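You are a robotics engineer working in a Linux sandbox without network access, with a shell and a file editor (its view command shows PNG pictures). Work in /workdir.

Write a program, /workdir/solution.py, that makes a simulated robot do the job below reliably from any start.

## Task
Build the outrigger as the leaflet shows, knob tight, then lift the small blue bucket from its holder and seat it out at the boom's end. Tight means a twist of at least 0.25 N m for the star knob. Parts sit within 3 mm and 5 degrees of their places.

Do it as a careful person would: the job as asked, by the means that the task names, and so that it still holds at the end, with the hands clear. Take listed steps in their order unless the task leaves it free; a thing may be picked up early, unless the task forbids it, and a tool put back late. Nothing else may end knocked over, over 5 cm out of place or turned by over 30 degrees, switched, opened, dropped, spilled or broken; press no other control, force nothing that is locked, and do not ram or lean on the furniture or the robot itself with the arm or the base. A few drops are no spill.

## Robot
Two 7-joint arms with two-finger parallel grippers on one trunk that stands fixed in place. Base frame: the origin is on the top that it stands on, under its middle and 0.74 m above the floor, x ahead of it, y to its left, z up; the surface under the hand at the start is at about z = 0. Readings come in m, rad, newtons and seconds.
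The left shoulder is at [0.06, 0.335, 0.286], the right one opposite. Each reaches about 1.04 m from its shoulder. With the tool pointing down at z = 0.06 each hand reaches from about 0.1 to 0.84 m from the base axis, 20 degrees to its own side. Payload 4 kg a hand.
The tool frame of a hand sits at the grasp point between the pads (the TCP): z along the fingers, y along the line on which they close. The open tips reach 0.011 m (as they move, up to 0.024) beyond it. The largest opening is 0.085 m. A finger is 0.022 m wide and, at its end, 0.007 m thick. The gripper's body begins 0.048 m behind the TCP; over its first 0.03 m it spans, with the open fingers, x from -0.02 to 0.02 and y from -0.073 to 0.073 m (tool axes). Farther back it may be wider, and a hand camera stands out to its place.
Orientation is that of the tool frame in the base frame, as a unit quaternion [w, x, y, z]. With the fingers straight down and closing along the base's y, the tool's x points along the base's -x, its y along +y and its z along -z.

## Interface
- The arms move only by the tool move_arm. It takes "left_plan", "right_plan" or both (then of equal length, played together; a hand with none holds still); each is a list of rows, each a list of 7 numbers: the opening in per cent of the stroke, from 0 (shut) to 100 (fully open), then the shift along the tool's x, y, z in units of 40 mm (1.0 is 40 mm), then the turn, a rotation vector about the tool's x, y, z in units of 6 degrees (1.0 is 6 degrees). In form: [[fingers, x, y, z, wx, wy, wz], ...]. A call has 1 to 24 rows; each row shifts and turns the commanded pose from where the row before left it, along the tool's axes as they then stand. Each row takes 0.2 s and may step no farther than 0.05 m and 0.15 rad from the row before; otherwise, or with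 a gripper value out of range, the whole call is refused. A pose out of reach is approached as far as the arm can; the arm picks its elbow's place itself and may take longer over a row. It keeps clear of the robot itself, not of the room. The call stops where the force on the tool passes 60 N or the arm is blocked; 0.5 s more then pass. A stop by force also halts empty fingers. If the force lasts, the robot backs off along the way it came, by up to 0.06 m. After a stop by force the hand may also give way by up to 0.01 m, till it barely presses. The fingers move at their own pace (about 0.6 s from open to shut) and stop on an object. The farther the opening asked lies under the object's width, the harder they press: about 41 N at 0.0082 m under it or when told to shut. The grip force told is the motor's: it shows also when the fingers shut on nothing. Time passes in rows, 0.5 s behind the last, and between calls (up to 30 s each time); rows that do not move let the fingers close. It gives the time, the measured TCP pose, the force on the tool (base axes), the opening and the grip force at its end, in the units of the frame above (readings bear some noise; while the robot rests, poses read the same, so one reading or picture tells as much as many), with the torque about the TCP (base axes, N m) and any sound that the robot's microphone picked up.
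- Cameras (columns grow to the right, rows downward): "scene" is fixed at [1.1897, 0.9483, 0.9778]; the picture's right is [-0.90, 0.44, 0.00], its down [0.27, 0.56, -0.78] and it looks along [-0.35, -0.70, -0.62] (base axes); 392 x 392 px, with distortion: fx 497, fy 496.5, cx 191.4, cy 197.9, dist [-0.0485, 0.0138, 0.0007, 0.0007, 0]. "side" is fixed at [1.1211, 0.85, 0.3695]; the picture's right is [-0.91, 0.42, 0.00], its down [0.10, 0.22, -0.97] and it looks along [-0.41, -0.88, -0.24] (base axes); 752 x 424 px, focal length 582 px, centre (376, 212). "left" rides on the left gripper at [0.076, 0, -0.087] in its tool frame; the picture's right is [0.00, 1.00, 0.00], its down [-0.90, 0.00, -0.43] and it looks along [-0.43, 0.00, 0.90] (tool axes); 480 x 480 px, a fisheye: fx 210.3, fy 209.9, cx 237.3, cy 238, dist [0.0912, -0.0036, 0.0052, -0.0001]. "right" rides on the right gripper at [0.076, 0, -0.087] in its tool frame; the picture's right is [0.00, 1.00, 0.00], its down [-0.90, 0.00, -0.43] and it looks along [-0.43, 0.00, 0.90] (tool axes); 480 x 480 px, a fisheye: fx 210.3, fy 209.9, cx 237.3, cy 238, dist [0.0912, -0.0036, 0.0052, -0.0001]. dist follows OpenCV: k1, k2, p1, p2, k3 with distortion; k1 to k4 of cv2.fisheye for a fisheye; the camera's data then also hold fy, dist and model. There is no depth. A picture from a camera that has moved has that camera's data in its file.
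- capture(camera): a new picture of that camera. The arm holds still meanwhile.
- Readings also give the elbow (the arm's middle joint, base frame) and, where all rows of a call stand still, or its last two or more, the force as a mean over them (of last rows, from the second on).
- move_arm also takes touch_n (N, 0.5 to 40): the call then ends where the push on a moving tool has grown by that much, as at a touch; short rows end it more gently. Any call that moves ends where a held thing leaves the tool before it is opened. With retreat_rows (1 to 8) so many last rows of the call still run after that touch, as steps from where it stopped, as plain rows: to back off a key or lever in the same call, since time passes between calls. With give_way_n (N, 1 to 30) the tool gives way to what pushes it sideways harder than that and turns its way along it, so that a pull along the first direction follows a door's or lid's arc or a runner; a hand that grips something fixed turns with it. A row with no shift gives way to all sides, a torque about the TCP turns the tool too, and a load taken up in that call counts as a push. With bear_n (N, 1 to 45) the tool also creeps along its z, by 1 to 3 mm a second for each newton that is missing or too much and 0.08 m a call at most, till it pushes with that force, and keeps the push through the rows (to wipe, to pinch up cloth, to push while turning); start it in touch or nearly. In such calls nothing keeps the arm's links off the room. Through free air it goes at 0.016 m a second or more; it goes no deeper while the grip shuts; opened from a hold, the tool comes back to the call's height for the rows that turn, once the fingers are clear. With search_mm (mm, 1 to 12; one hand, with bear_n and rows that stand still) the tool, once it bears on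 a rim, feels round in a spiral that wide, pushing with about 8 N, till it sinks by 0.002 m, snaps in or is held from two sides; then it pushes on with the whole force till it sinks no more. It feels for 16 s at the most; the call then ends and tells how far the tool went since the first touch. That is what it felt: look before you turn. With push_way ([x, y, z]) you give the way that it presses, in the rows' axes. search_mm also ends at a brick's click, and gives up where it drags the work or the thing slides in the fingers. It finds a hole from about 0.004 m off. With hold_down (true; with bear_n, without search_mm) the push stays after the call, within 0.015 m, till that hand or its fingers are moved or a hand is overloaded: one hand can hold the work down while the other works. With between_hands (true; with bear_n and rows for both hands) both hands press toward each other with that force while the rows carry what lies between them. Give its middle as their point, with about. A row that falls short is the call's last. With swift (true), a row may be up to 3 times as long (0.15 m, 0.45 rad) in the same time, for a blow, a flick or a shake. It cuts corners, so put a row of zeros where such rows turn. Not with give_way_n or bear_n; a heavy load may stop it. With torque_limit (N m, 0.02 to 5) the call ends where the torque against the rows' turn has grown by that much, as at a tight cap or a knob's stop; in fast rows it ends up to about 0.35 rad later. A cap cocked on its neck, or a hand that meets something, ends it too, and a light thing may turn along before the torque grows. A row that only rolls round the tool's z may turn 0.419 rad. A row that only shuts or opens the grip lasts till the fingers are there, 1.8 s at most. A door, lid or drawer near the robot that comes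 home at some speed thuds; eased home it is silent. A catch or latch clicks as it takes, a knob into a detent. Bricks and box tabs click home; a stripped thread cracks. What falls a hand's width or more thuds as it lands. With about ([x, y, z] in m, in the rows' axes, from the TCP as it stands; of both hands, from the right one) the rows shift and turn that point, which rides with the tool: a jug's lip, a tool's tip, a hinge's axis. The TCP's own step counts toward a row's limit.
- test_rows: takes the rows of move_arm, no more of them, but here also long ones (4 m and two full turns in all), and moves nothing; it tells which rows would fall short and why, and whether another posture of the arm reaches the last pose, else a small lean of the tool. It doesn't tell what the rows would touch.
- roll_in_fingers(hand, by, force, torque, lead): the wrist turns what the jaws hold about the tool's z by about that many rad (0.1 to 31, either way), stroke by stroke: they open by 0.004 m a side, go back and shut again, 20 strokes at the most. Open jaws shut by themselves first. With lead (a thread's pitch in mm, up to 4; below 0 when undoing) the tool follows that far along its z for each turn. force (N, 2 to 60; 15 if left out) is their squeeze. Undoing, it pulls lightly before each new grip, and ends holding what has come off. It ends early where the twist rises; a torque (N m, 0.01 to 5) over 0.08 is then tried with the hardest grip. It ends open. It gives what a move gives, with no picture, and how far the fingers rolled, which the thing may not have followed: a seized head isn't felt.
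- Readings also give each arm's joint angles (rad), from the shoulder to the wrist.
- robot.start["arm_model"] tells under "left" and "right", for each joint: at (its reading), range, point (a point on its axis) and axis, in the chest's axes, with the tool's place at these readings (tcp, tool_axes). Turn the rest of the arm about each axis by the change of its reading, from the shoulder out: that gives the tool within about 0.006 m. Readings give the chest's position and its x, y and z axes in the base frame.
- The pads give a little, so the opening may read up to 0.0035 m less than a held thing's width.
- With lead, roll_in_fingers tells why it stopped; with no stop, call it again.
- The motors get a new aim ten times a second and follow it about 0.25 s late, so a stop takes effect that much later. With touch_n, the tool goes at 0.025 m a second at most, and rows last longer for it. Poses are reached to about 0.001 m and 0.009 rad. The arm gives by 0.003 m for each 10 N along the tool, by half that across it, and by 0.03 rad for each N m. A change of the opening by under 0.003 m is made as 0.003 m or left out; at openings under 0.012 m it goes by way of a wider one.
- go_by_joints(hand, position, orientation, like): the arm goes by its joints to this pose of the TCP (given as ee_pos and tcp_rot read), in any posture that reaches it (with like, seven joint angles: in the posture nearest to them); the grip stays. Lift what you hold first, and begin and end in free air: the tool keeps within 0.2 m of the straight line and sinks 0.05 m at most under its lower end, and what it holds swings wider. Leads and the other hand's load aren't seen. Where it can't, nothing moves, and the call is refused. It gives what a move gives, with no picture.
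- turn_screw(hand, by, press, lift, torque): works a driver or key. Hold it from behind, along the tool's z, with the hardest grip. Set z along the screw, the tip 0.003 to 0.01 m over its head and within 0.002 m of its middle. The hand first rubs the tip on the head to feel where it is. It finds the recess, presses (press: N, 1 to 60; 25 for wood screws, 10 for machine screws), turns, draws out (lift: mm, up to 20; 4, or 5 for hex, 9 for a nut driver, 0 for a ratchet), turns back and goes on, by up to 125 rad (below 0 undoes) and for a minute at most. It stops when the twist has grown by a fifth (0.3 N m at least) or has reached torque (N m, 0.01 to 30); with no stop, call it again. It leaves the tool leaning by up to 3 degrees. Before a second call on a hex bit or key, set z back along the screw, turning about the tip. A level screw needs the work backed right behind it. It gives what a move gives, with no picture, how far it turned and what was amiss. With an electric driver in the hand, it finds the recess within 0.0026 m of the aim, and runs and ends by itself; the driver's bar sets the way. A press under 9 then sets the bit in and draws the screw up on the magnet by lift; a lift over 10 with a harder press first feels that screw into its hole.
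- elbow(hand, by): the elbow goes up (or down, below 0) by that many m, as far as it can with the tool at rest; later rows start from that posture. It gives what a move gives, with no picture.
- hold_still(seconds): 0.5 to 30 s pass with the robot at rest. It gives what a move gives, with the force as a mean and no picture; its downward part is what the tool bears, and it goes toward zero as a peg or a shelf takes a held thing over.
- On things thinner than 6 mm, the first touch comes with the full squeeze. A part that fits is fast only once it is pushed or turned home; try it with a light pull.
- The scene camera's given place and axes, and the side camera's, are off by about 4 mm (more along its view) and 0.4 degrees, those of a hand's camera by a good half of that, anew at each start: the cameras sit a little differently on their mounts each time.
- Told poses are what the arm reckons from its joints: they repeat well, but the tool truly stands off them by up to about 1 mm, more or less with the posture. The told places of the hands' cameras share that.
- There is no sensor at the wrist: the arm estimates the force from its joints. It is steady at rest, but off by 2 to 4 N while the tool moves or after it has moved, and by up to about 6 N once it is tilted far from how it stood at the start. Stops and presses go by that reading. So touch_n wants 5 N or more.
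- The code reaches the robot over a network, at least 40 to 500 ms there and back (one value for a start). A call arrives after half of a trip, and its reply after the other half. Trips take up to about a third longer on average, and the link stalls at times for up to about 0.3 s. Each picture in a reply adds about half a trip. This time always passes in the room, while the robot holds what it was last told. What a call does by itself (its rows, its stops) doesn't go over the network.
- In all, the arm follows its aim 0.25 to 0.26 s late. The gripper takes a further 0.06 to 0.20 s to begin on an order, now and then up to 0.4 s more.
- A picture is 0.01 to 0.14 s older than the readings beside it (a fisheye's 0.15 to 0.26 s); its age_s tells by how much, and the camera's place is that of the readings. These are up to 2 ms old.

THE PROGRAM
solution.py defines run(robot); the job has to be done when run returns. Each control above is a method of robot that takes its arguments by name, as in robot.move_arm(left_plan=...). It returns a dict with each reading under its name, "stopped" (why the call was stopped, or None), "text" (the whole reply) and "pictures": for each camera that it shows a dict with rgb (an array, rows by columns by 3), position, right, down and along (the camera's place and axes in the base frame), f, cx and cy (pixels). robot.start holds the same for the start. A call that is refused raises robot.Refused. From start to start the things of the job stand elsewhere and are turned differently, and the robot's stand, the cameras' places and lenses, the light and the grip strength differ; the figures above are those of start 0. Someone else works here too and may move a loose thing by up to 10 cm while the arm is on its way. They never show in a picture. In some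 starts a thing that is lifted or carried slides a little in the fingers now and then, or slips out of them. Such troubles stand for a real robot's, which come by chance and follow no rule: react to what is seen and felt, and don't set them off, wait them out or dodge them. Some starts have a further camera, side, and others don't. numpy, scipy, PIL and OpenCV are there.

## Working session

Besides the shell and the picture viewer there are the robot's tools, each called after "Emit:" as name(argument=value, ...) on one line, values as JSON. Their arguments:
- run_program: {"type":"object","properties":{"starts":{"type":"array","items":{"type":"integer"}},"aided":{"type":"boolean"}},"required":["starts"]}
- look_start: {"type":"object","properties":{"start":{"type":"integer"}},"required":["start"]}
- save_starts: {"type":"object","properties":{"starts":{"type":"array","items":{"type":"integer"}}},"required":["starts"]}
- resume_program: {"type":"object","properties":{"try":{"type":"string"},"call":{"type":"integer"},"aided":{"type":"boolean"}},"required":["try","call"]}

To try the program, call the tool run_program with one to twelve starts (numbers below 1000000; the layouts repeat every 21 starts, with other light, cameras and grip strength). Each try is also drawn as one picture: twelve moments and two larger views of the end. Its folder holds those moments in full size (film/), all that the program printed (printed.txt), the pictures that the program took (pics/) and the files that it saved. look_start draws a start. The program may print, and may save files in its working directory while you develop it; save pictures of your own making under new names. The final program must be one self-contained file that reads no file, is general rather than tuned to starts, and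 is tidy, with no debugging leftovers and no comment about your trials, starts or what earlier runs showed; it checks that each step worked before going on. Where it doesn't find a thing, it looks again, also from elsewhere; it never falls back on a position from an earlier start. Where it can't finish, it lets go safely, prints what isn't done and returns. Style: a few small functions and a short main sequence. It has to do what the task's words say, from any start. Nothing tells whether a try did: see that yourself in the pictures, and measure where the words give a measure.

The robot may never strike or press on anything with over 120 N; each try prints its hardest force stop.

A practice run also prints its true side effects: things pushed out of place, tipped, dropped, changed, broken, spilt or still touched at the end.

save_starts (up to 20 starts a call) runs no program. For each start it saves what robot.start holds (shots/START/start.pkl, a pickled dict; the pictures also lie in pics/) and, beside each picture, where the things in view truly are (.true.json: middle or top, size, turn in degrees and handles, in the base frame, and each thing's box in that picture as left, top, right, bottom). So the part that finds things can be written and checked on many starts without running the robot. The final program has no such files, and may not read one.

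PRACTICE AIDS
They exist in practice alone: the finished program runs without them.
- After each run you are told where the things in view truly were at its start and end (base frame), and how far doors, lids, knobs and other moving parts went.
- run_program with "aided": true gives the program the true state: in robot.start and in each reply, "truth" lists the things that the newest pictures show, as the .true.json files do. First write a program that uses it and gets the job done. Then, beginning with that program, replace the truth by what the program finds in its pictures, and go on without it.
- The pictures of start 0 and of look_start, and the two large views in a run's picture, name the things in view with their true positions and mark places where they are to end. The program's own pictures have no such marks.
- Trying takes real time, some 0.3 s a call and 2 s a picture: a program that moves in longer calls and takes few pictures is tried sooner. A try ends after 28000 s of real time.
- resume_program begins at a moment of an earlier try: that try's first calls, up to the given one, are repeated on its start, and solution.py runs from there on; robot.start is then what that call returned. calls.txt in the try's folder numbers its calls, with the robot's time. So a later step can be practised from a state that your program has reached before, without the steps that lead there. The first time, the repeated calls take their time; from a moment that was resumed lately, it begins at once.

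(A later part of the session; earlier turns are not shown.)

```bash
cd /workdir && cat src/g_bench.py src/h_job.py
```

```text
# ---------------------------------------------------------------- the bench

# Places to look down from, in the plate's frame: a first round, then one from elsewhere and lower.
STATIONS = [[(-0.22, -0.08, 0.32), (0.04, -0.1, 0.32), (0.28, -0.06, 0.32), (0.48, 0.0, 0.32), (0.15, 0.14, 0.32)],
            [(-0.25, 0.15, 0.32), (-0.1, -0.2, 0.2), (0.16, -0.2, 0.2), (0.45, -0.2, 0.2), (0.4, 0.2, 0.32), (0.2, 0.05, 0.24)]]
COUNTS = {"leaflet": 1, "bucket": 1, "strip": 1, "cross": 1, "knob": 1, "boom": 1, "riser": 1, "sleeve": 4}


class Bench:
    """Both arms, and what is known of the things on the table."""

    def __init__(self, robot):
        self.robot, self.things, self.views = robot, [], []
        self.arms = [Arm(robot, side) for side in ("left", "right")]
        columns = [post(*arm.shoulder[:2], 0.055, 0, 0.35) for arm in self.arms]
        self.fixtures = [Thing("trunk", np.eye(4), Shape(columns + [post(0, 0, 0.06, 0, 0.14), post(0, 0, 0.025, 0, 1.0)]))]

    def named(self, name, seated=None):
        return [thing for thing in self.things if thing.name == name and seated in (None, thing.seated)]

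    def other(self, arm):
        return self.arms[arm is self.arms[0]]

    def obstacles(self, *but, more=()):
        return Obstacles([thing for thing in self.fixtures + self.things if thing not in but] + list(more))

    def cross_to(self, arm, target, lowest=0.0):
        """Takes an arm to a pose, clear of the things; the other arm makes way or is gone round."""
        idle, mouth = self.other(arm), next((thing.pose[:2, 3] for thing in self.named("bucket") if thing is not arm.load), None)
        path = route(arm, target, self.obstacles(arm.load), lowest, mouth)
        if not make_way(idle, np.vstack([arm.bulk(pose) for pose in path]), self.obstacles(more=[arm_as_thing(arm)])):
            path = route(arm, target, self.obstacles(arm.load, more=[arm_as_thing(idle)]), lowest, mouth)
        arm.play(path)
        if arm.stopped:
            raise Trouble(arm.stopped.split(";")[0].split(": ")[-1])

    def travel(self, arm, target, lowest=0.0):
        """Takes an arm to a pose in the posture that the plans count on: facing forward, the elbow high."""
        if arm.mirrored() and not arm.load:
            with contextlib.suppress(Trouble, self.robot.Refused):
                self.cross_to(arm, arm.above(arm.aim, 0.42 - arm.aim[2, 3]))
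                arm.face_forward()
        self.cross_to(arm, target, lowest)
        arm.raise_elbow()

    def look_over(self, point):
        """A picture, if one can be had, with a hand's camera over a point and its tool at that height."""
        obstacles, options = self.obstacles(), []
        for arm, twist, turn in itertools.product(self.arms, (0, -60, 60), (0, -15, 15)):
            x, y, _ = point - arm.shoulder
            posture = np.degrees(np.arctan2(y, x)) + turn, max(np.hypot(x, y) - 0.07, 0.33), point[2], twist, 0, 0
            pose = arm.above(arm.pose(posture), 0)
            if obstacles.clearance(arm, pose, finger_points(STROKE)) > 0.03:
                options.append((length((pose @ arm.mount)[:2, 3] - point[:2]) + 0.02 * arm.strain(pose), arm, pose))
        for _, arm, pose in sorted(options, key=lambda option: option[0])[:6]:
            with contextlib.suppress(Trouble):
                self.travel(arm, pose, point[2])
                return [arm.look().behind(arm_as_thing(self.other(arm)).hulls())]
        return []

    def look_at(self, pose):
        return self.look_over(pose[:3, 3] + 0.19 * UP)

    def find_plate(self):
        """Finds the fixed plate, which sets the place of the work and a limit behind it."""
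        pictures, hands = self.robot.start["pictures"], [arm.side for arm in self.arms]
        views = [arm.look(pictures[arm.side]) for arm in self.arms] + [View(pictures[key]) for key in pictures if key not in hands]
        for x, y in ((0.45, 0), (0.4, -0.3), (0.4, 0.3), (0.3, -0.5), (0.3, 0.5), (0, 0)):
            for score, self.plate in candidates(views, "plate", (0.4, 0), 0.85, self.fixtures):
                if score > 0.3:
                    turn_to_marks(views, self.plate, 2)
                    self.things, self.plate.seated = [self.plate], True
                    return self.fixtures.append(Thing("limit", self.plate.pose, Shape([block(-0.6, 0, 0.3, 3, 0, 1.2)])))
            views += self.look_over(np.array([x, y, 0.32])) if x else []
        raise Trouble("the plate was not found")

    def survey(self):
        """Looks over the table and finds anew all that is loose; looks again from elsewhere for what is missing."""
        self.views = []
        for stations in STATIONS:
            for station in stations:
                self.views += self.look_over(apply(self.plate.pose, np.array(station)))
            self.sort_out(self.views)
            if all(len(self.named(name)) == count for name, count in COUNTS.items() if name != "strip"):
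                return

    def sort_out(self, views):
        """Finds the loose things in pictures, the large ones first, so that what they hide is left out."""
        self.things = [thing for thing in self.things if thing.seated or thing.name == "holder"]
        built = [hull for thing in self.things if thing.name in WIDTHS for hull in thing.hulls()]
        views = [view.behind(built) for view in views]
        if not built:
            self.plate.refit(views)
        for name, count in COUNTS.items():
            if len(self.named(name)) < count:
                self.find(views, name, count)
            if name in ("leaflet", "bucket"):
                views = [view.behind([hull for thing in self.named(name) for hull in thing.hulls()]) for view in views]

    def find(self, views, name, count):
        """Adds the things of one kind that pictures show; a doubtful one has to pass a closer look."""
        for score, thing in candidates(views, name, apply(self.plate.pose, np.array([0.12, 0, 0])), 0.62, self.things + self.fixtures):
            if score < 0.16 or len(self.named(name)) == count:
                return
            if not taken(apply(thing.pose, thing.shape.solids[0, :3]), self.things + self.fixtures):
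                if score > 0.5 or name in ("leaflet", "bucket") or thing.refit(self.look_at(thing.pose)) > 0.6:
                    self.things.append(thing)
                if name == "bucket":
                    turn_to_marks(views, thing, 360)
                if name == "bucket" and thing.pose[2, 3] > 0.007:
                    self.things = [other for other in self.things if other.name != "holder"] + [Thing("holder", raised(thing.pose, -0.014))]

    def free_spots(self, thing, goal, reserved):
        """(Pose, cost) seats on bare table amid the known things, clear of them and of reserved room."""
        outline = cv2.convexHull(np.float32([other.pose[:2, 3] for other in self.things] + [arm.shoulder[:2] for arm in self.arms]))
        cells = [cell for cell in grid(goal[:3, 3], 0.6)[::7, ::7].reshape(-1, 3)
                 if cv2.pointPolygonTest(outline, tuple(cell[:2]), True) > 0.01]
        obstacles, spots = self.obstacles(thing, more=reserved), []
        foot = np.unique((thing.shape.skin * (100, 100, 0)).round(), axis=0) / 100
        for cell in sorted(cells, key=lambda cell: length(cell - goal[:3, 3]) + length(cell - thing.pose[:3, 3]) / 2):
            for turn in turns(12):
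                points = apply(frame(*cell) @ turn, foot)
                if obstacles.distances(points).min() > 0.04 and evidence(self.views, points, "table").min() > 0:
                    spots.append((frame(*cell) @ turn, len(spots) / 200))
            if len(spots) > 150:
                break
        return spots + [(spot @ LYING, cost + 6) for spot, cost in spots if thing.lies()]
# ---------------------------------------------------------------- handling parts

# Each part in the leaflet's order: what it goes on, its seat there, and how far above that it enters.
Step = collections.namedtuple("Step", "name base seat entry")
STEPS = [Step("riser", "plate", frame(z=0.012), 0.067), Step("boom", "plate", frame(0.07, 0, 0.044), 0.035),
         Step("knob", "plate", frame(-0.045, 0, 0.0633), 0.016), Step("cross", "boom", frame(0.135, 0, 0.012), 0.013),
         *[Step("sleeve", "cross", frame(*pin), 0.034) for pin in PINS], Step("bucket", "cross", frame(z=0.014), 0.058)]
SLIDES = [frame(x, 0, z, pitch=pitch) for x in (-0.006, 0, 0.006) for z in (0, 0.006, 0.012) for pitch in range(-10, 11, 5)]


class Held:
    """A part's outline in the frame of the tool that holds it."""

    def __init__(self, shape, held):
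        self.shape, self.held = shape, held

    def outline(self, eye):
        lines, tint = self.shape.outline(apply(inv(self.held), eye))
        return apply(self.held, lines.reshape(-1, 3)).reshape(-1, 2, 3), tint


def still_held(arm):
    return abs(arm.width + 0.001 - WIDTHS[arm.load.name]) < 0.004


def measure_hold(arm):
    """Sees how the load lies in the fingers; gives the picture with the load masked.

    One picture tells little about depth, so a slide to the side has to fit clearly better than a sag."""
    if not still_held(arm):
        raise Trouble(f"the {arm.load.name} is not in the fingers")
    view, small = arm.look(), arm.load.name in ("sleeve", "knob")
    spread = (0.002, 0.0002, 0.003, 0.003, 0.02, 0.003) if small else (0.002, 0.0005, 0.002, 0.03, 0.04, 0.01)
    pads = arm.tool @ frame(pitch=np.degrees(np.arctan2(-arm.tool[2, 0], -arm.tool[2, 2])))
    outline = Held(arm.load.shape, inv(pads) @ arm.tool @ arm.held)
    sagged, share = fit([view], outline, pads, (0.0001, *spread[1:]))
    slid, other_share = best_fit([view], outline, [pads @ slide for slide in SLIDES] if share < 0.7 else [pads], spread)
    arm.load.pose = (slid if other_share > share + 0.07 else sagged) @ outline.held
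    arm.held = inv(arm.tool) @ arm.load.pose
    return view.behind(arm.load.hulls())


def reach_down(arm, pose):
    """Lowers the open fingers round a part."""
    arm.slide(raised(pose, 0.025))
    arm.slide(pose, touch_n=10)
    if apart(arm.tool, pose) > 0.003:
        raise Trouble("the fingers met something on their way down")


def pick_up(bench, plan):
    """Looks at a part from close by, grips it and lifts it."""
    arm, thing = plan.arm, plan.thing
    arm.opening = 100 * open_width(thing.name) / STROKE
    bench.travel(arm, arm.above(plan.pick, 0.05))
    before = thing.pose
    if thing.refit([arm.look()]) < 0.45 or apart(before, thing.pose) > 0.012:
        raise Trouble(f"the {thing.name} is not where it was")
    reach_down(arm, thing.pose @ inv(before) @ plan.pick)
    arm.grip(0)
    arm.load, arm.held, arm.origin = thing, plan.held, arm.tool @ plan.held
    if not still_held(arm):
        raise Trouble(f"the fingers missed the {thing.name}")
    arm.slide(raised(arm.aim, lift_for(thing)))


def height_over(arm, seat):
    return (arm.tool @ arm.held)[2, 3] - seat[2, 3]


def lower_onto(arm, seat, entry):
    """Lowers the load, feeling round for the hole where it lands too high; tells whether it can be let go.

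    A sleeve that is on its pin slides home by itself; to press or pull on it would lever the cross off."""
    home = max(entry - 0.008, 0.003) if arm.load.name == "sleeve" else 0.003
    arm.slide(raised(seat, entry + 0.006) @ inv(arm.held), touch_n=12)
    for searches in range(3, -1, -1):
        if height_over(arm, seat) > 0.001:
            arm.slide(raised(arm.aim, -height_over(arm, seat) - 0.001), touch_n=8)
        if height_over(arm, seat) < home or not still_held(arm):
            return True
        if searches:
            arm.play([arm.aim], bear_n=8, search_mm=4, push_way=(-arm.tool[2, :3]).tolist())
    return False


def let_go(arm):
    """Opens the fingers and draws them up and clear."""
    thing, arm.load = arm.load, None
    arm.grip(100 * open_width(thing.name) / STROKE)
    arm.slide(raised(arm.aim, 0.025))
    arm.slide(arm.above(arm.aim, 0.03))


def sits_on(views, thing, seat):
    """Whether pictures show a part on its seat; the part's pose is set to what they show."""
    thing.pose = seat
    return thing.refit(views, guesses=GUESSES["knob"] if thing.name == "knob" else turns(1)) > 0.6 and apart(thing.pose, seat) < 0.004


def carry(bench, plan, entry, base=None):
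    """Takes a part to the planned place, which goes with its base, and sees it resting there."""
    arm, thing, planned = plan.arm, plan.thing, plan.place @ plan.held
    pick_up(bench, plan)
    measure_hold(arm)
    bench.travel(arm, arm.above(planned @ inv(arm.held), entry + 0.025))
    for _ in range(3):
        view, seat, seen = measure_hold(arm), planned, copy.copy(base)
        if base and seen.refit([view], (0.001, 0.001, *FLAT[2:5], 0.005)) > 0.45:
            seat = seen.pose @ inv(base.pose) @ planned
        if lower_onto(arm, seat, entry):
            let_go(arm)
            if sits_on([arm.look()], thing, seat):
                return
            break
        arm.slide(raised(arm.aim, entry + 0.02 - height_over(arm, seat)))
    raise Trouble(f"the {thing.name} did not go onto its seat")


def set_aside(bench, thing, goal):
    """Stands a part on a free spot of the table, as near to a goal as may be."""
    earlier = itertools.takewhile(lambda step: step.name != thing.name, STEPS)
    plan = plan_move(bench.arms, thing, bench.free_spots(thing, goal, footprints(bench, earlier)), 0.01, bench.obstacles(thing))
    if plan:
        carry(bench, plan, 0.01)
    return bool(plan)


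# ---------------------------------------------------------------- the job

def seat_of(bench, step):
    """Where a part belongs, by its base as that was seen or as it is to stand."""
    bases = bench.named(step.base, seated=True)
    return (bases[0].pose if bases else seat_of(bench, next(other for other in STEPS if other.name == step.base))) @ step.seat


def footprints(bench, steps):
    """The parts of these steps on their seats, drawn out down to the table."""
    def drawn_out(step):
        solids = SHAPES[step.name].solids + (0, 0, -0.1, 0, 0, 0.1, 0)
        return Thing(step.name, seat_of(bench, step), Shape(solids))
    return [drawn_out(step) for step in steps]


def plan_step(bench, step):
    """The best plan to bring one of the loose parts of a step to its seat, or None."""
    seat, count = seat_of(bench, step), SYMMETRY[step.name]
    seats = [(seat @ turn, 0) for turn in turns(count)]
    if step.name == "bucket":
        seat[:3, :3] = bench.plate.pose[:3, :3]
        seats = [(seat @ turn, 3 * (k > 0)) for k, turn in enumerate(turns(8))]
    plans = [plan_move(bench.arms, thing, seats, step.entry, bench.obstacles(thing)) for thing in bench.named(step.name, False)]
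    return min(filter(None, plans), key=lambda plan: plan.cost, default=None)


def near(things, others, gap):
    """Those of the things that come within a gap of the others."""
    return [thing for thing in things if Obstacles(others).distances(np.vstack(thing.hulls())).min() < gap]


def fit_part(bench, step):
    """Clears a part's seat, then brings the part there, by way of the table if no one grasp will do."""
    for _ in range(8):
        parts, seat = bench.named(step.name, seated=False), seat_of(bench, step)
        if not parts:
            raise Trouble(f"no {step.name} was found")
        loose = [thing for name in WIDTHS if name not in (step.name, "bucket") for thing in bench.named(name, seated=False)]
        if any(set_aside(bench, thing, thing.pose) for thing in near(loose, footprints(bench, [step]), 0.02)):
            continue
        plan = plan_step(bench, step)
        if plan:
            carry(bench, plan, step.entry, bench.named(step.base)[0])
            plan.thing.seated = True
            return plan.thing
        if not any(set_aside(bench, thing, seat if thing in parts else thing.pose) for thing in parts + near(loose, parts, 0.08)):
            break
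    raise Trouble(f"there is no way to bring the {step.name} to its seat")


def twist_up(arm, by, torque):
    """Rolls the knob on in the fingers; tells whether its twist rose to the torque."""
    arm.read(arm.robot.roll_in_fingers(hand=arm.side, by=by, force=15, torque=torque, lead=1.25))
    return "rose to the torque" in arm.stopped and arm.width > 0.03


def tighten(bench, knob):
    """Turns the knob down its stud till it bears, then gives it a last, harder turn."""
    poses = [knob.pose @ turn @ grasp_at(frame(z=0.003), WIDTHS["knob"]) for turn in turns(24)]
    for arm, pose in sorted(itertools.product(bench.arms, poses), key=lambda option: option[0].strain(option[1]))[:3]:
        with contextlib.suppress(Trouble):
            arm.opening = 100 * open_width("knob") / STROKE
            bench.travel(arm, arm.above(pose, 0.05))
            reach_down(arm, pose)
            tight = any(twist_up(arm, by, 0.3) and (twist_up(arm, 1, 0.5) or twist_up(arm, 1, 0.35)) for by in (15, 15, 15, 8))
            arm.slide(raised(arm.aim, 0.06))
            if tight:
                knob.pose = raised(knob.pose, -0.0073)
                return
        free_hands(bench)
    raise Trouble("the knob did not come tight")


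def free_hands(bench):
    """Sets a part that is still held back where it came from, and raises the open hands."""
    for arm in bench.arms:
        if arm.load and still_held(arm):
            with contextlib.suppress(Trouble):
                bench.travel(arm, arm.above(arm.origin @ inv(arm.held), lift_for(arm.load)))
                arm.slide(raised(arm.origin, 0.02) @ inv(arm.held), touch_n=8)
            with contextlib.suppress(Trouble):
                arm.slide(raised(arm.aim, -apply(arm.tool @ arm.held, arm.load.shape.skin)[:, 2].min() - 0.005), touch_n=8)
        with contextlib.suppress(Trouble):
            if arm.load:
                let_go(arm)
            if arm.tool[2, 3] < 0.2:
                arm.slide(arm.above(arm.aim, 0.2 - arm.tool[2, 3]))


def do_step(bench, step):
    """Fits a part; after a mishap it frees the hands, looks at the seat and over the table, and tries again."""
    for attempts in range(5, -1, -1):
        try:
            return fit_part(bench, step)
        except Trouble as trouble:
            if not attempts:
                raise
            print(f"Looking again: {trouble}.")
        free_hands(bench)
        part = Thing(step.name, seat_of(bench, step))
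        part.seated = sits_on(bench.look_at(part.pose), part, part.pose)
        bench.things += [part] * int(part.seated)
        bench.survey()
        if part.seated:
            return part


def run(robot):
    bench, to_do = Bench(robot), list(STEPS)
    try:
        bench.find_plate()
        bench.survey()
        while to_do:
            part = do_step(bench, to_do[0])
            if part.name == "knob":
                tighten(bench, part)
            to_do.pop(0)
        print("The outrigger is built, the knob is tight and the bucket is seated.")
    except (Trouble, robot.Refused) as trouble:
        print(f"Stopped: {trouble}. Not done: {', '.join(step.name for step in to_do)}.")
    free_hands(bench)
```

```bash
cd /workdir && cat stub.py && cat wrap.py && cat brief.sh && cat build.py && cat ed.py && cat all21.sh && cat t21.py && cat t36.py && cat t37.py && cat t39.py
```

```text
import sys; sys.path.insert(0,'/workdir')
import wrap
def run(robot): wrap.go(robot)
# development wrapper: logs calls and fits
import dev, os, time, pickle, traceback, numpy as np
from dev import *
N=[0]; B=[None]; T0=time.time()
def log(*a):
    with open('log.txt','a') as f: print(*a,file=f)
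def rel(T):
    b=B[0]
    return P(inv(b.plate.pose)@T).round(1) if b is not None and hasattr(b,'plate') else P(T).round(1)
class Spy:
    def __init__(s,r): s.r=r; s.start=r.start; s.Refused=r.Refused; s.last=r.start
    def __getattr__(s,k):
        f=getattr(s.r,k)
        def g(**kw):
            N[0]+=1; rep=f(**kw); s.last=rep if 't' in rep else s.last
            side=kw.get('hand') or kw.get('camera') or ('left' if 'left_plan' in kw else 'right')
            short={a:(len(v) if a.endswith('plan') else np.round(v,2).tolist() if isinstance(v,(list,float)) else v) for a,v in kw.items()}
            if side in('left','right') and side+'_ee_pos' in rep and k!='capture':
                log(f"  #{N[0]} t{rep['t']:.0f} {k} {short} p{np.array(rep[side+'_ee_pos'])*1000} F{np.array(rep[side+'_force'])} w{rep[side+'_gripper_width']*1000:.1f}"+(f" q{np.array(rep[side+'_joint angles']).round(1)}" if k in('go_by_joints','elbow') or rep['stopped'] and 'touch_n' not in kw and 'bear_n' not in kw else ''),(rep['stopped'] or '').replace('the force on the tool changed by as much as was asked','TOUCH').split('; the commanded')[0],[l for l in rep['text'].split('\n') if not l.startswith(('left_','right_','chest','t:','stopped','left joints','right joints'))] or '')
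            if 'truth' in rep and rep['truth']: s.truth=rep['truth']
            return rep
        return g
def trace(owner,name,fmt):
    f=getattr(owner,name)
    def g(*a,**k):
        t=time.time()
        try: r=f(*a,**k)
        except Trouble as e:
            log(f'{name} TROUBLE {e}'); raise
        try: s=fmt(r,*a,**k)
        except Exception as e: s='fmt '+repr(e)
        if s: log(name,s,f'[{time.time()-t:.1f}s]')
        return r
    setattr(owner,name,g)
_init=Bench.__init__
def init(s,r): B[0]=s; _init(s,r)
Bench.__init__=init
K=[0]; QUIET=[False]; SPY=[None]
TN={'riser':('riser block',.016),'boom':('boom',.0125),'cross':('carrier cross',.024),'bucket':('small bucket',.068),'sleeve':('guide sleeve',.029),'knob':('star knob',.009)}
def terr(thing,axes=None):
    tr=getattr(SPY[0],'truth',None)
    if not tr or thing.name not in TN: return ''
    n,h=TN[thing.name]; c=apply(thing.pose,np.array([0,0,h])); ts=[np.array(t['centre']) for t in tr if t['name']==n]
    if not ts: return ''
    e=c-min(ts,key=lambda t:length(t-c))
    return f' ERR {((e if axes is None else e@axes[:3,:3])*1000).round(1)}'

_refit=Thing.refit
def refit(s,views,*a,**k):
    before=s.pose; share=_refit(s,views,*a,**k)
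    if len(views)==1:
        K[0]+=1; log(f'refit[{K[0]}] {s.name} share {share:.2f} moved {mm(difference(before,s.pose)).round(1)} at {rel(s.pose)}'+terr(s,B[0].plate.pose if hasattr(B[0],'plate') else None))
        cv2.imwrite(f'fit{K[0]:02d}_{s.name}.jpg',draw(views[0],[(s.shape,s.pose)],2))
        pickle.dump((views[0].picture,views[0].pose,views[0].clear>0,s.name,before,s.pose),open(f'fit{K[0]:02d}.pkl','wb'))
    return share
Thing.refit=refit
_mh=dev.measure_hold
def mh(arm,*a,**k):
    before=arm.held; v=_mh(arm,*a,**k); K[0]+=1
    log(f'hold[{K[0]}] {arm.load.name} moved {mm(difference(before,arm.held)).round(1)} w {arm.width*1000:.1f}'+terr(arm.load,B[0].plate.pose))
    cv2.imwrite(f'fit{K[0]:02d}_hold_{arm.load.name}.jpg',draw(v,[(arm.load.shape,arm.load.pose)],2))
    pickle.dump((v.picture,v.pose,arm.tool,arm.width,arm.load.name,before,arm.held),open(f'hold{K[0]:02d}.pkl','wb'))
    return v
dev.measure_hold=mh
trace(Bench,'find_plate',lambda r,b:str(P(b.plate.pose)))
trace(Bench,'survey',lambda r,b,*a:f'{len(b.views)} views; plate {P(b.plate.pose)}; '+'; '.join(f'{t.name}{"*"*t.seated} {rel(t.pose)[[0,1,2,5]].round().astype(int).tolist()}{"L"*int(t.lies())}' for t in b.things))
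_so=Bench.sort_out; SN=[0]
def so(b,views):
    SN[0]+=1; pickle.dump((b.plate.pose,[(t.name,t.pose,t.seated) for t in b.things],[(v.picture,v.pose,v.clear>0) for v in views]),open(f'survey{SN[0]:02d}.pkl','wb'))
    return _so(b,views)
Bench.sort_out=so
def planfmt(p,*a,**k):
    return 'none' if not p else f'{p.thing.name} {p.arm.side} cost {p.cost:.1f} pick {p.arm.posture(p.pick)} place {p.arm.posture(p.place)}'
trace(dev,'plan_step',planfmt)
trace(dev,'set_aside',lambda r,b,t,*a:f'{t.name} {r}')
trace(dev,'fit_part',lambda r,b,s:f'=== {s.name} DONE {rel(r.pose)}')
trace(dev,'tighten',lambda r,*a:'=== DONE')
def go(robot,fn=None):
    spy=SPY[0]=Spy(robot)
    try: (fn or dev.run)(spy)
    except Exception: log(traceback.format_exc()); print(traceback.format_exc()[-600:])
    log(f'END calls {N[0]} t {spy.last["t"]:.0f} wall {time.time()-T0:.0f}')
#!/bin/bash
# brief.sh RUN : one block per start
for d in $(ls -d runs/$1_start* | sort -V); do echo "== $d: $(grep -c search_mm $d/log.txt) searches; $(grep -c go_by_joints $d/log.txt) flips; $(tail -1 $d/log.txt)"; grep -E "TROUBLE|Error" $d/log.txt | cut -c1-160; done
import glob
parts=[open(f).read().strip('\n') for f in sorted(glob.glob('/workdir/src/[a-z]_*.py'))]
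open('/workdir/solution.py','w').write('\n\n\n'.join(parts)+'\n')
def sub(f,a,b):
    f='/workdir/src/'+f; s=open(f).read(); assert s.count(a)==1,(f,s.count(a),a); open(f,'w').write(s.replace(a,b))
(python3 t21.py 0 1 2 3 4 5 6 7 8 9 10 > v/o1.txt 2>&1 &  python3 t21.py 11 12 13 14 15 16 17 18 19 20 > v/o2.txt 2>&1; wait); cat v/o1.txt v/o2.txt
# the whole program's motions on true layouts, with no robot and no pictures
from sv import *
import dev
class R:
    class Refused(Exception): pass
out=[]; rows=[0]
def fplay(s,poses,**how):
    for p in poses:
        if not s.reaches(p) and length(s.links(p)[2]-s.shoulder)>0.733: out.append('UNREACH')
    tw=s.posture_now()[3]
    for p in poses: t=s.posture(p)[3]; tw=t+360*round((tw-t)/360)
    rows[0]+=len(poses)+5
    s.tool=s.aim=poses[-1]; s.stopped=''; s.joints=[s.winding*np.radians(s.posture(s.tool)[0]),.4,0,0,0,0,s.winding*np.radians(tw)]; s.elbow=s.links(s.tool)[1]
    s.width=s.opening*STROKE/100
    if s.opening==0: s.width=WIDTHS[CUR[0].name]
    if s.load: s.load.pose=s.tool@s.held
CUR=[None]
_route=dev.route
def route(arm,*a,**k):
    t=time.time(); p=_route(arm,*a,**k)
    if arm.load and len(a)>3 and a[3] is not None:
        d=min(length((q@arm.held)[:2,3]-a[3]) for q in p)
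        if d<.115: out.append(f'OVER{d:.3f}')
    if time.time()-t>1.5: out.append(f'slow{time.time()-t:.0f}')
    return p
dev.route=route
Arm.play=fplay; Arm.mirrored=lambda s:False; Arm.raise_elbow=lambda s:None
class V:
    def behind(s,h): return s
Arm.look=lambda s,p=None:V(); Thing.refit=lambda s,*a,**k:1.0
dev.measure_hold=lambda a:V(); dev.twist_up=lambda *a:True; dev.camera_mount=lambda p:CAMERA_MOUNT
dev.evidence=lambda v,p,c:np.ones(len(p))
_carry=dev.carry
def carry(bench,plan,entry,base=None):
    a=plan.arm; tilt=np.degrees(np.arccos(min(1,-plan.pick[2,2]))); CUR[0]=plan.thing
    out.append(f"{plan.thing.name[:4]}{'' if base else '>TABLE'}:{a.side[0]} c{plan.cost:.1f}"+(f" t{tilt:.0f}" if tilt>9 else '')+(f" r{abs(np.degrees(np.arcsin(plan.pick[2,1]))):.0f}" if abs(plan.pick[2,1])>.01 and plan.thing.name!='bucket' else ''))
    _carry(bench,plan,entry,base)
dev.carry=carry
def bench_for(i,things=None):
    r=R(); r.start=start(i); b=Bench(r); b.plate=Thing('plate',PL[i%21]); b.plate.seated=True
    b.fixtures.append(Thing("limit", b.plate.pose, Shape([block(-0.6, 0, 0.3, 3, 0, 1.2)])))
    b.things=[b.plate]
    n=sum(len(b.look_over(apply(b.plate.pose,np.array(s)))) for s in STATIONS[0])
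    if n<5: out.append(f'views {n}')
    b.things=[b.plate]+(things or true_things(i))
    if not b.named('holder'): b.things.append(Thing('holder',raised(b.named('bucket')[0].pose,-.014)))
    return b
def whole(i,things=None):
    t0=time.time(); out.clear(); rows[0]=0; b=bench_for(i,things); ok=True
    try:
        for st in STEPS:
            p=fit_part(b,st)
            if st.name=='knob': tighten(b,p)
    except Trouble as e: out.append('FAIL '+str(e)); ok=False
    return ok,f"{i} "+' | '.join(out)+f' ({time.time()-t0:.0f}s, {rows[0]} rows)',b
if __name__=='__main__':
    for i in map(int,sys.argv[1:]): print(whole(i)[1],flush=True)
# planner stress: noisy layouts, optionally with one loose thing moved
from t21 import *
def layout(i,rng,move):
    T=true_things(i); moved=''
    for t in T:
        if t.name!='holder': t.pose=frame(*rng.normal(0,.001,2))@t.pose@(frame(yaw=rng.normal(0,1.5) if t.name not in('sleeve','knob') else rng.uniform(0,360)*(not t.lies())))
    fixed=[Thing('plate',PL[i%21]),Thing('trunk',np.eye(4),Shape([post(.06,y,.09,0,.35) for y in(-.335,0,.335)]))]
    while move:
        c=[t for t in T if t.name in('riser','boom','knob','cross','sleeve')]; t=c[rng.integers(len(c))]; a=rng.uniform(0,6.28); d=rng.uniform(.03,.1)
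        p=frame(d*np.cos(a),d*np.sin(a))@t.pose; p[:3,:3]=frame(yaw=rng.uniform(-20,20))[:3,:3]@p[:3,:3]; p[2,3]=.0079 if t.lies() else 0
        loc=apply(inv(PL[i%21]),apply(p,t.shape.skin)); flat=apply(p,t.shape.skin)*(1,1,0)+(0,0,.005)
        if loc[:,1].min()>-.27 and Obstacles([o for o in T+fixed if o is not t]).distances(flat).min()>.01 and min(length(p[:2,3]-(.06,y)) for y in(-.335,.335))<.85:
            t.pose=p; moved=f'[{t.name} to {P(inv(PL[i%21])@p)[:2].round()}] '; break
    return T,moved
if __name__=='__main__':
  for seed in range(int(sys.argv[1]),int(sys.argv[2])):
    rng=np.random.default_rng(seed); i=seed%21; i+=21*(i<19 and seed//21%2); T,moved=layout(i,rng,int(sys.argv[3]))
    ok,s,b=whole(i,T); print('ok  ' if ok else 'BAD ',seed,moved+s,flush=True)
from sv import *
import dev
class R: pass
def saved(d,n=1):
    i=int(d.split('start')[1]); pl,th,S=pickle.load(open(f'{d}/survey{n:02d}.pkl','rb')); V=[]
    for p,T,c in S: v=View(p,T); v.clear=np.float32(c); V.append(v)
    r=R(); r.start=start(i%21); b=Bench(r); b.things=[]
    for name,pose,seated in th:
        t=Thing(name,pose); t.seated=seated; b.things.append(t)
    b.plate=b.things[0]; b.fixtures.append(Thing("limit", pl, Shape([block(-0.6, 0, 0.3, 3, 0, 1.2)])))
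    return b,V
if __name__=='__main__':
    b,V=saved(sys.argv[1]); name=sys.argv[2]
    c=apply(b.plate.pose, np.array([0.12, 0, 0]))
    for pose,score in itertools.islice(likely_places(V,name,c,.62),20):
        t,share=recognise(V,name,pose,b.things); print(P(inv(b.plate.pose)@pose)[[0,1,5]].round(),'->',P(inv(b.plate.pose)@t.pose)[[0,1,5]].round(),f'{score:.2f} {share:.2f} {score*share:.2f}',taken(pose[:3,3],b.things+b.fixtures))
    tr=[t for t in true_things(int(sys.argv[1].split('start')[1])%21) if t.name==name]
    cv2.imwrite('v/a.png',np.hstack([cv2.resize(draw(v,[(name,t.pose) for t in tr],1),(320,320),interpolation=cv2.INTER_AREA) for v in V]))
from t37 import *
b,V=saved('runs/028_start10',4); b.look_at=lambda p:[]; b.sort_out(V); print([(t.name,t.seated) for t in b.things])
plan=plan_step(b,STEPS[-1]); arm=plan.arm; print(arm.side,arm.posture(plan.pick),plan.cost)
arm.opening=100*open_width('bucket')/STROKE
tgt=arm.above(plan.pick,.05); ob=b.obstacles(); pts=finger_points(STROKE)
print(arm.posture(tgt),arm.posture_now())
for z in (.2,.26,.32,.36,.41,.46):
    row=[]
    for r in (.28,.33,.41,.48,.55):
        p=[arm.pose((be,r,z,110,0,8.5)) for be in range(60,123,4)]
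        row.append(f'{min(ob.clearance(arm,q,pts) for q in p)*1000:4.0f}{" " if all(arm.reaches(q) for q in p) else "x"}')
    print(z,row, 'up ok',arm.reaches(arm.above(tgt,z-tgt[2,3])))
for t in b.things+b.fixtures: print(t.name,round(Obstacles([t]).clearance(arm,tgt,pts),3),end='; ')
for a in b.arms:
  print()
  res=[]
  for g,c in grasps(plan.thing,False):
    p=plan.thing.pose@g; s=max(a.strain(p),a.strain(raised(p,.06)))
    if s<np.inf:
        c2,pp=best_pose(a,[(s+c,p)],.06,finger_points(open_width('bucket')),b.obstacles(plan.thing))
        if pp is not None: res.append((round(c2,1),a.posture(p).round(2).tolist()))
  print(a.side,*sorted(res)[:10],sep='\n  ')
```

```bash
cd /workdir && ls && ls runs | tail -20 && ls runs/028_start10 | head -80 && cat runs/028_start10/printed.txt
```

```text
__pycache__
all21.sh
brief.sh
build.py
cam.py
dev.py
ed.py
fitlib.py
grip0.npy
grip1.npy
grip2.npy
gripX.npy
gripX2.npy
he0_right.npy
ls_truth.py
mont.py
mounts.pkl
old
pics
plates.pkl
runs
shots
solution.py
src
start0
stub.py
sv.py
t1.py
t10.py
t11.py
t12.py
t13.py
t14.py
t15.py
t16.py
t17.py
t18.py
t19.py
t2.py
t20.py
t21.py
t22.py
t23.py
t24.py
t25.py
t26.py
t27.py
t28.py
t29.py
t3.py
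t30.py
t31.py
t32.py
t33.py
t34.py
t35.py
t36.py
t37.py
t38.py
t39.py
t4.py
t5.py
t6.py
t7.py
t8.py
t9.py
topmap.py
truth.py
v
wrap.py
xarm.py
xlib.py
025_start1
025_start3
025_start4
025_start5
025_start7
025_start8
026_start1
026_start2
026_start3
026_start5
026_start6
026_start8
027_start2
027_start6
028_start10
028_start11
028_start12
028_start13
028_start14
028_start9
calls.txt
film
film.png
fit01.pkl
fit01_sleeve.jpg
fit02.pkl
fit02_riser.jpg
fit03_hold_riser.jpg
fit04_hold_riser.jpg
fit05.pkl
fit05_plate.jpg
fit06.pkl
fit06_riser.jpg
fit07.pkl
fit07_boom.jpg
fit08_hold_boom.jpg
fit09_hold_boom.jpg
fit10.pkl
fit10_plate.jpg
fit11.pkl
fit11_boom.jpg
fit12.pkl
fit12_knob.jpg
fit13.pkl
fit13_knob.jpg
fit14.pkl
fit14_knob.jpg
fit15_hold_knob.jpg
fit16_hold_knob.jpg
fit17.pkl
fit17_plate.jpg
fit18_hold_knob.jpg
fit19.pkl
fit19_plate.jpg
fit20.pkl
fit20_knob.jpg
fit21.pkl
fit21_sleeve.jpg
fit22_hold_sleeve.jpg
fit23_hold_sleeve.jpg
fit24.pkl
fit24_sleeve.jpg
fit25.pkl
fit25_cross.jpg
fit26.pkl
fit26_cross.jpg
fit27_hold_cross.jpg
fit28_hold_cross.jpg
fit29.pkl
fit29_boom.jpg
fit30.pkl
fit30_cross.jpg
fit31.pkl
fit31_sleeve.jpg
fit32_hold_sleeve.jpg
fit33_hold_sleeve.jpg
fit34.pkl
fit34_cross.jpg
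fit35.pkl
fit35_sleeve.jpg
fit36.pkl
fit36_sleeve.jpg
fit37_hold_sleeve.jpg
fit38_hold_sleeve.jpg
fit39.pkl
fit39_cross.jpg
fit40.pkl
fit40_sleeve.jpg
fit41.pkl
fit41_sleeve.jpg
fit42_hold_sleeve.jpg
fit43_hold_sleeve.jpg
fit44.pkl
fit44_cross.jpg
fit45.pkl
fit45_sleeve.jpg
fit46.pkl
fit46_sleeve.jpg
fit47_hold_sleeve.jpg
fit48_hold_sleeve.jpg
Looking again: the knob is not where it was.
Looking again: the sleeve did not go onto its seat.
Looking again: there is no clear way for the right arm.
Looking again: there is no clear way for the right arm.
Looking again: there is no clear way for the right arm.
Looking again: there is no clear way for the right arm.
Looking again: there is no clear way for the right arm.
Stopped: there is no clear way for the right arm. Not done: bucket.
```

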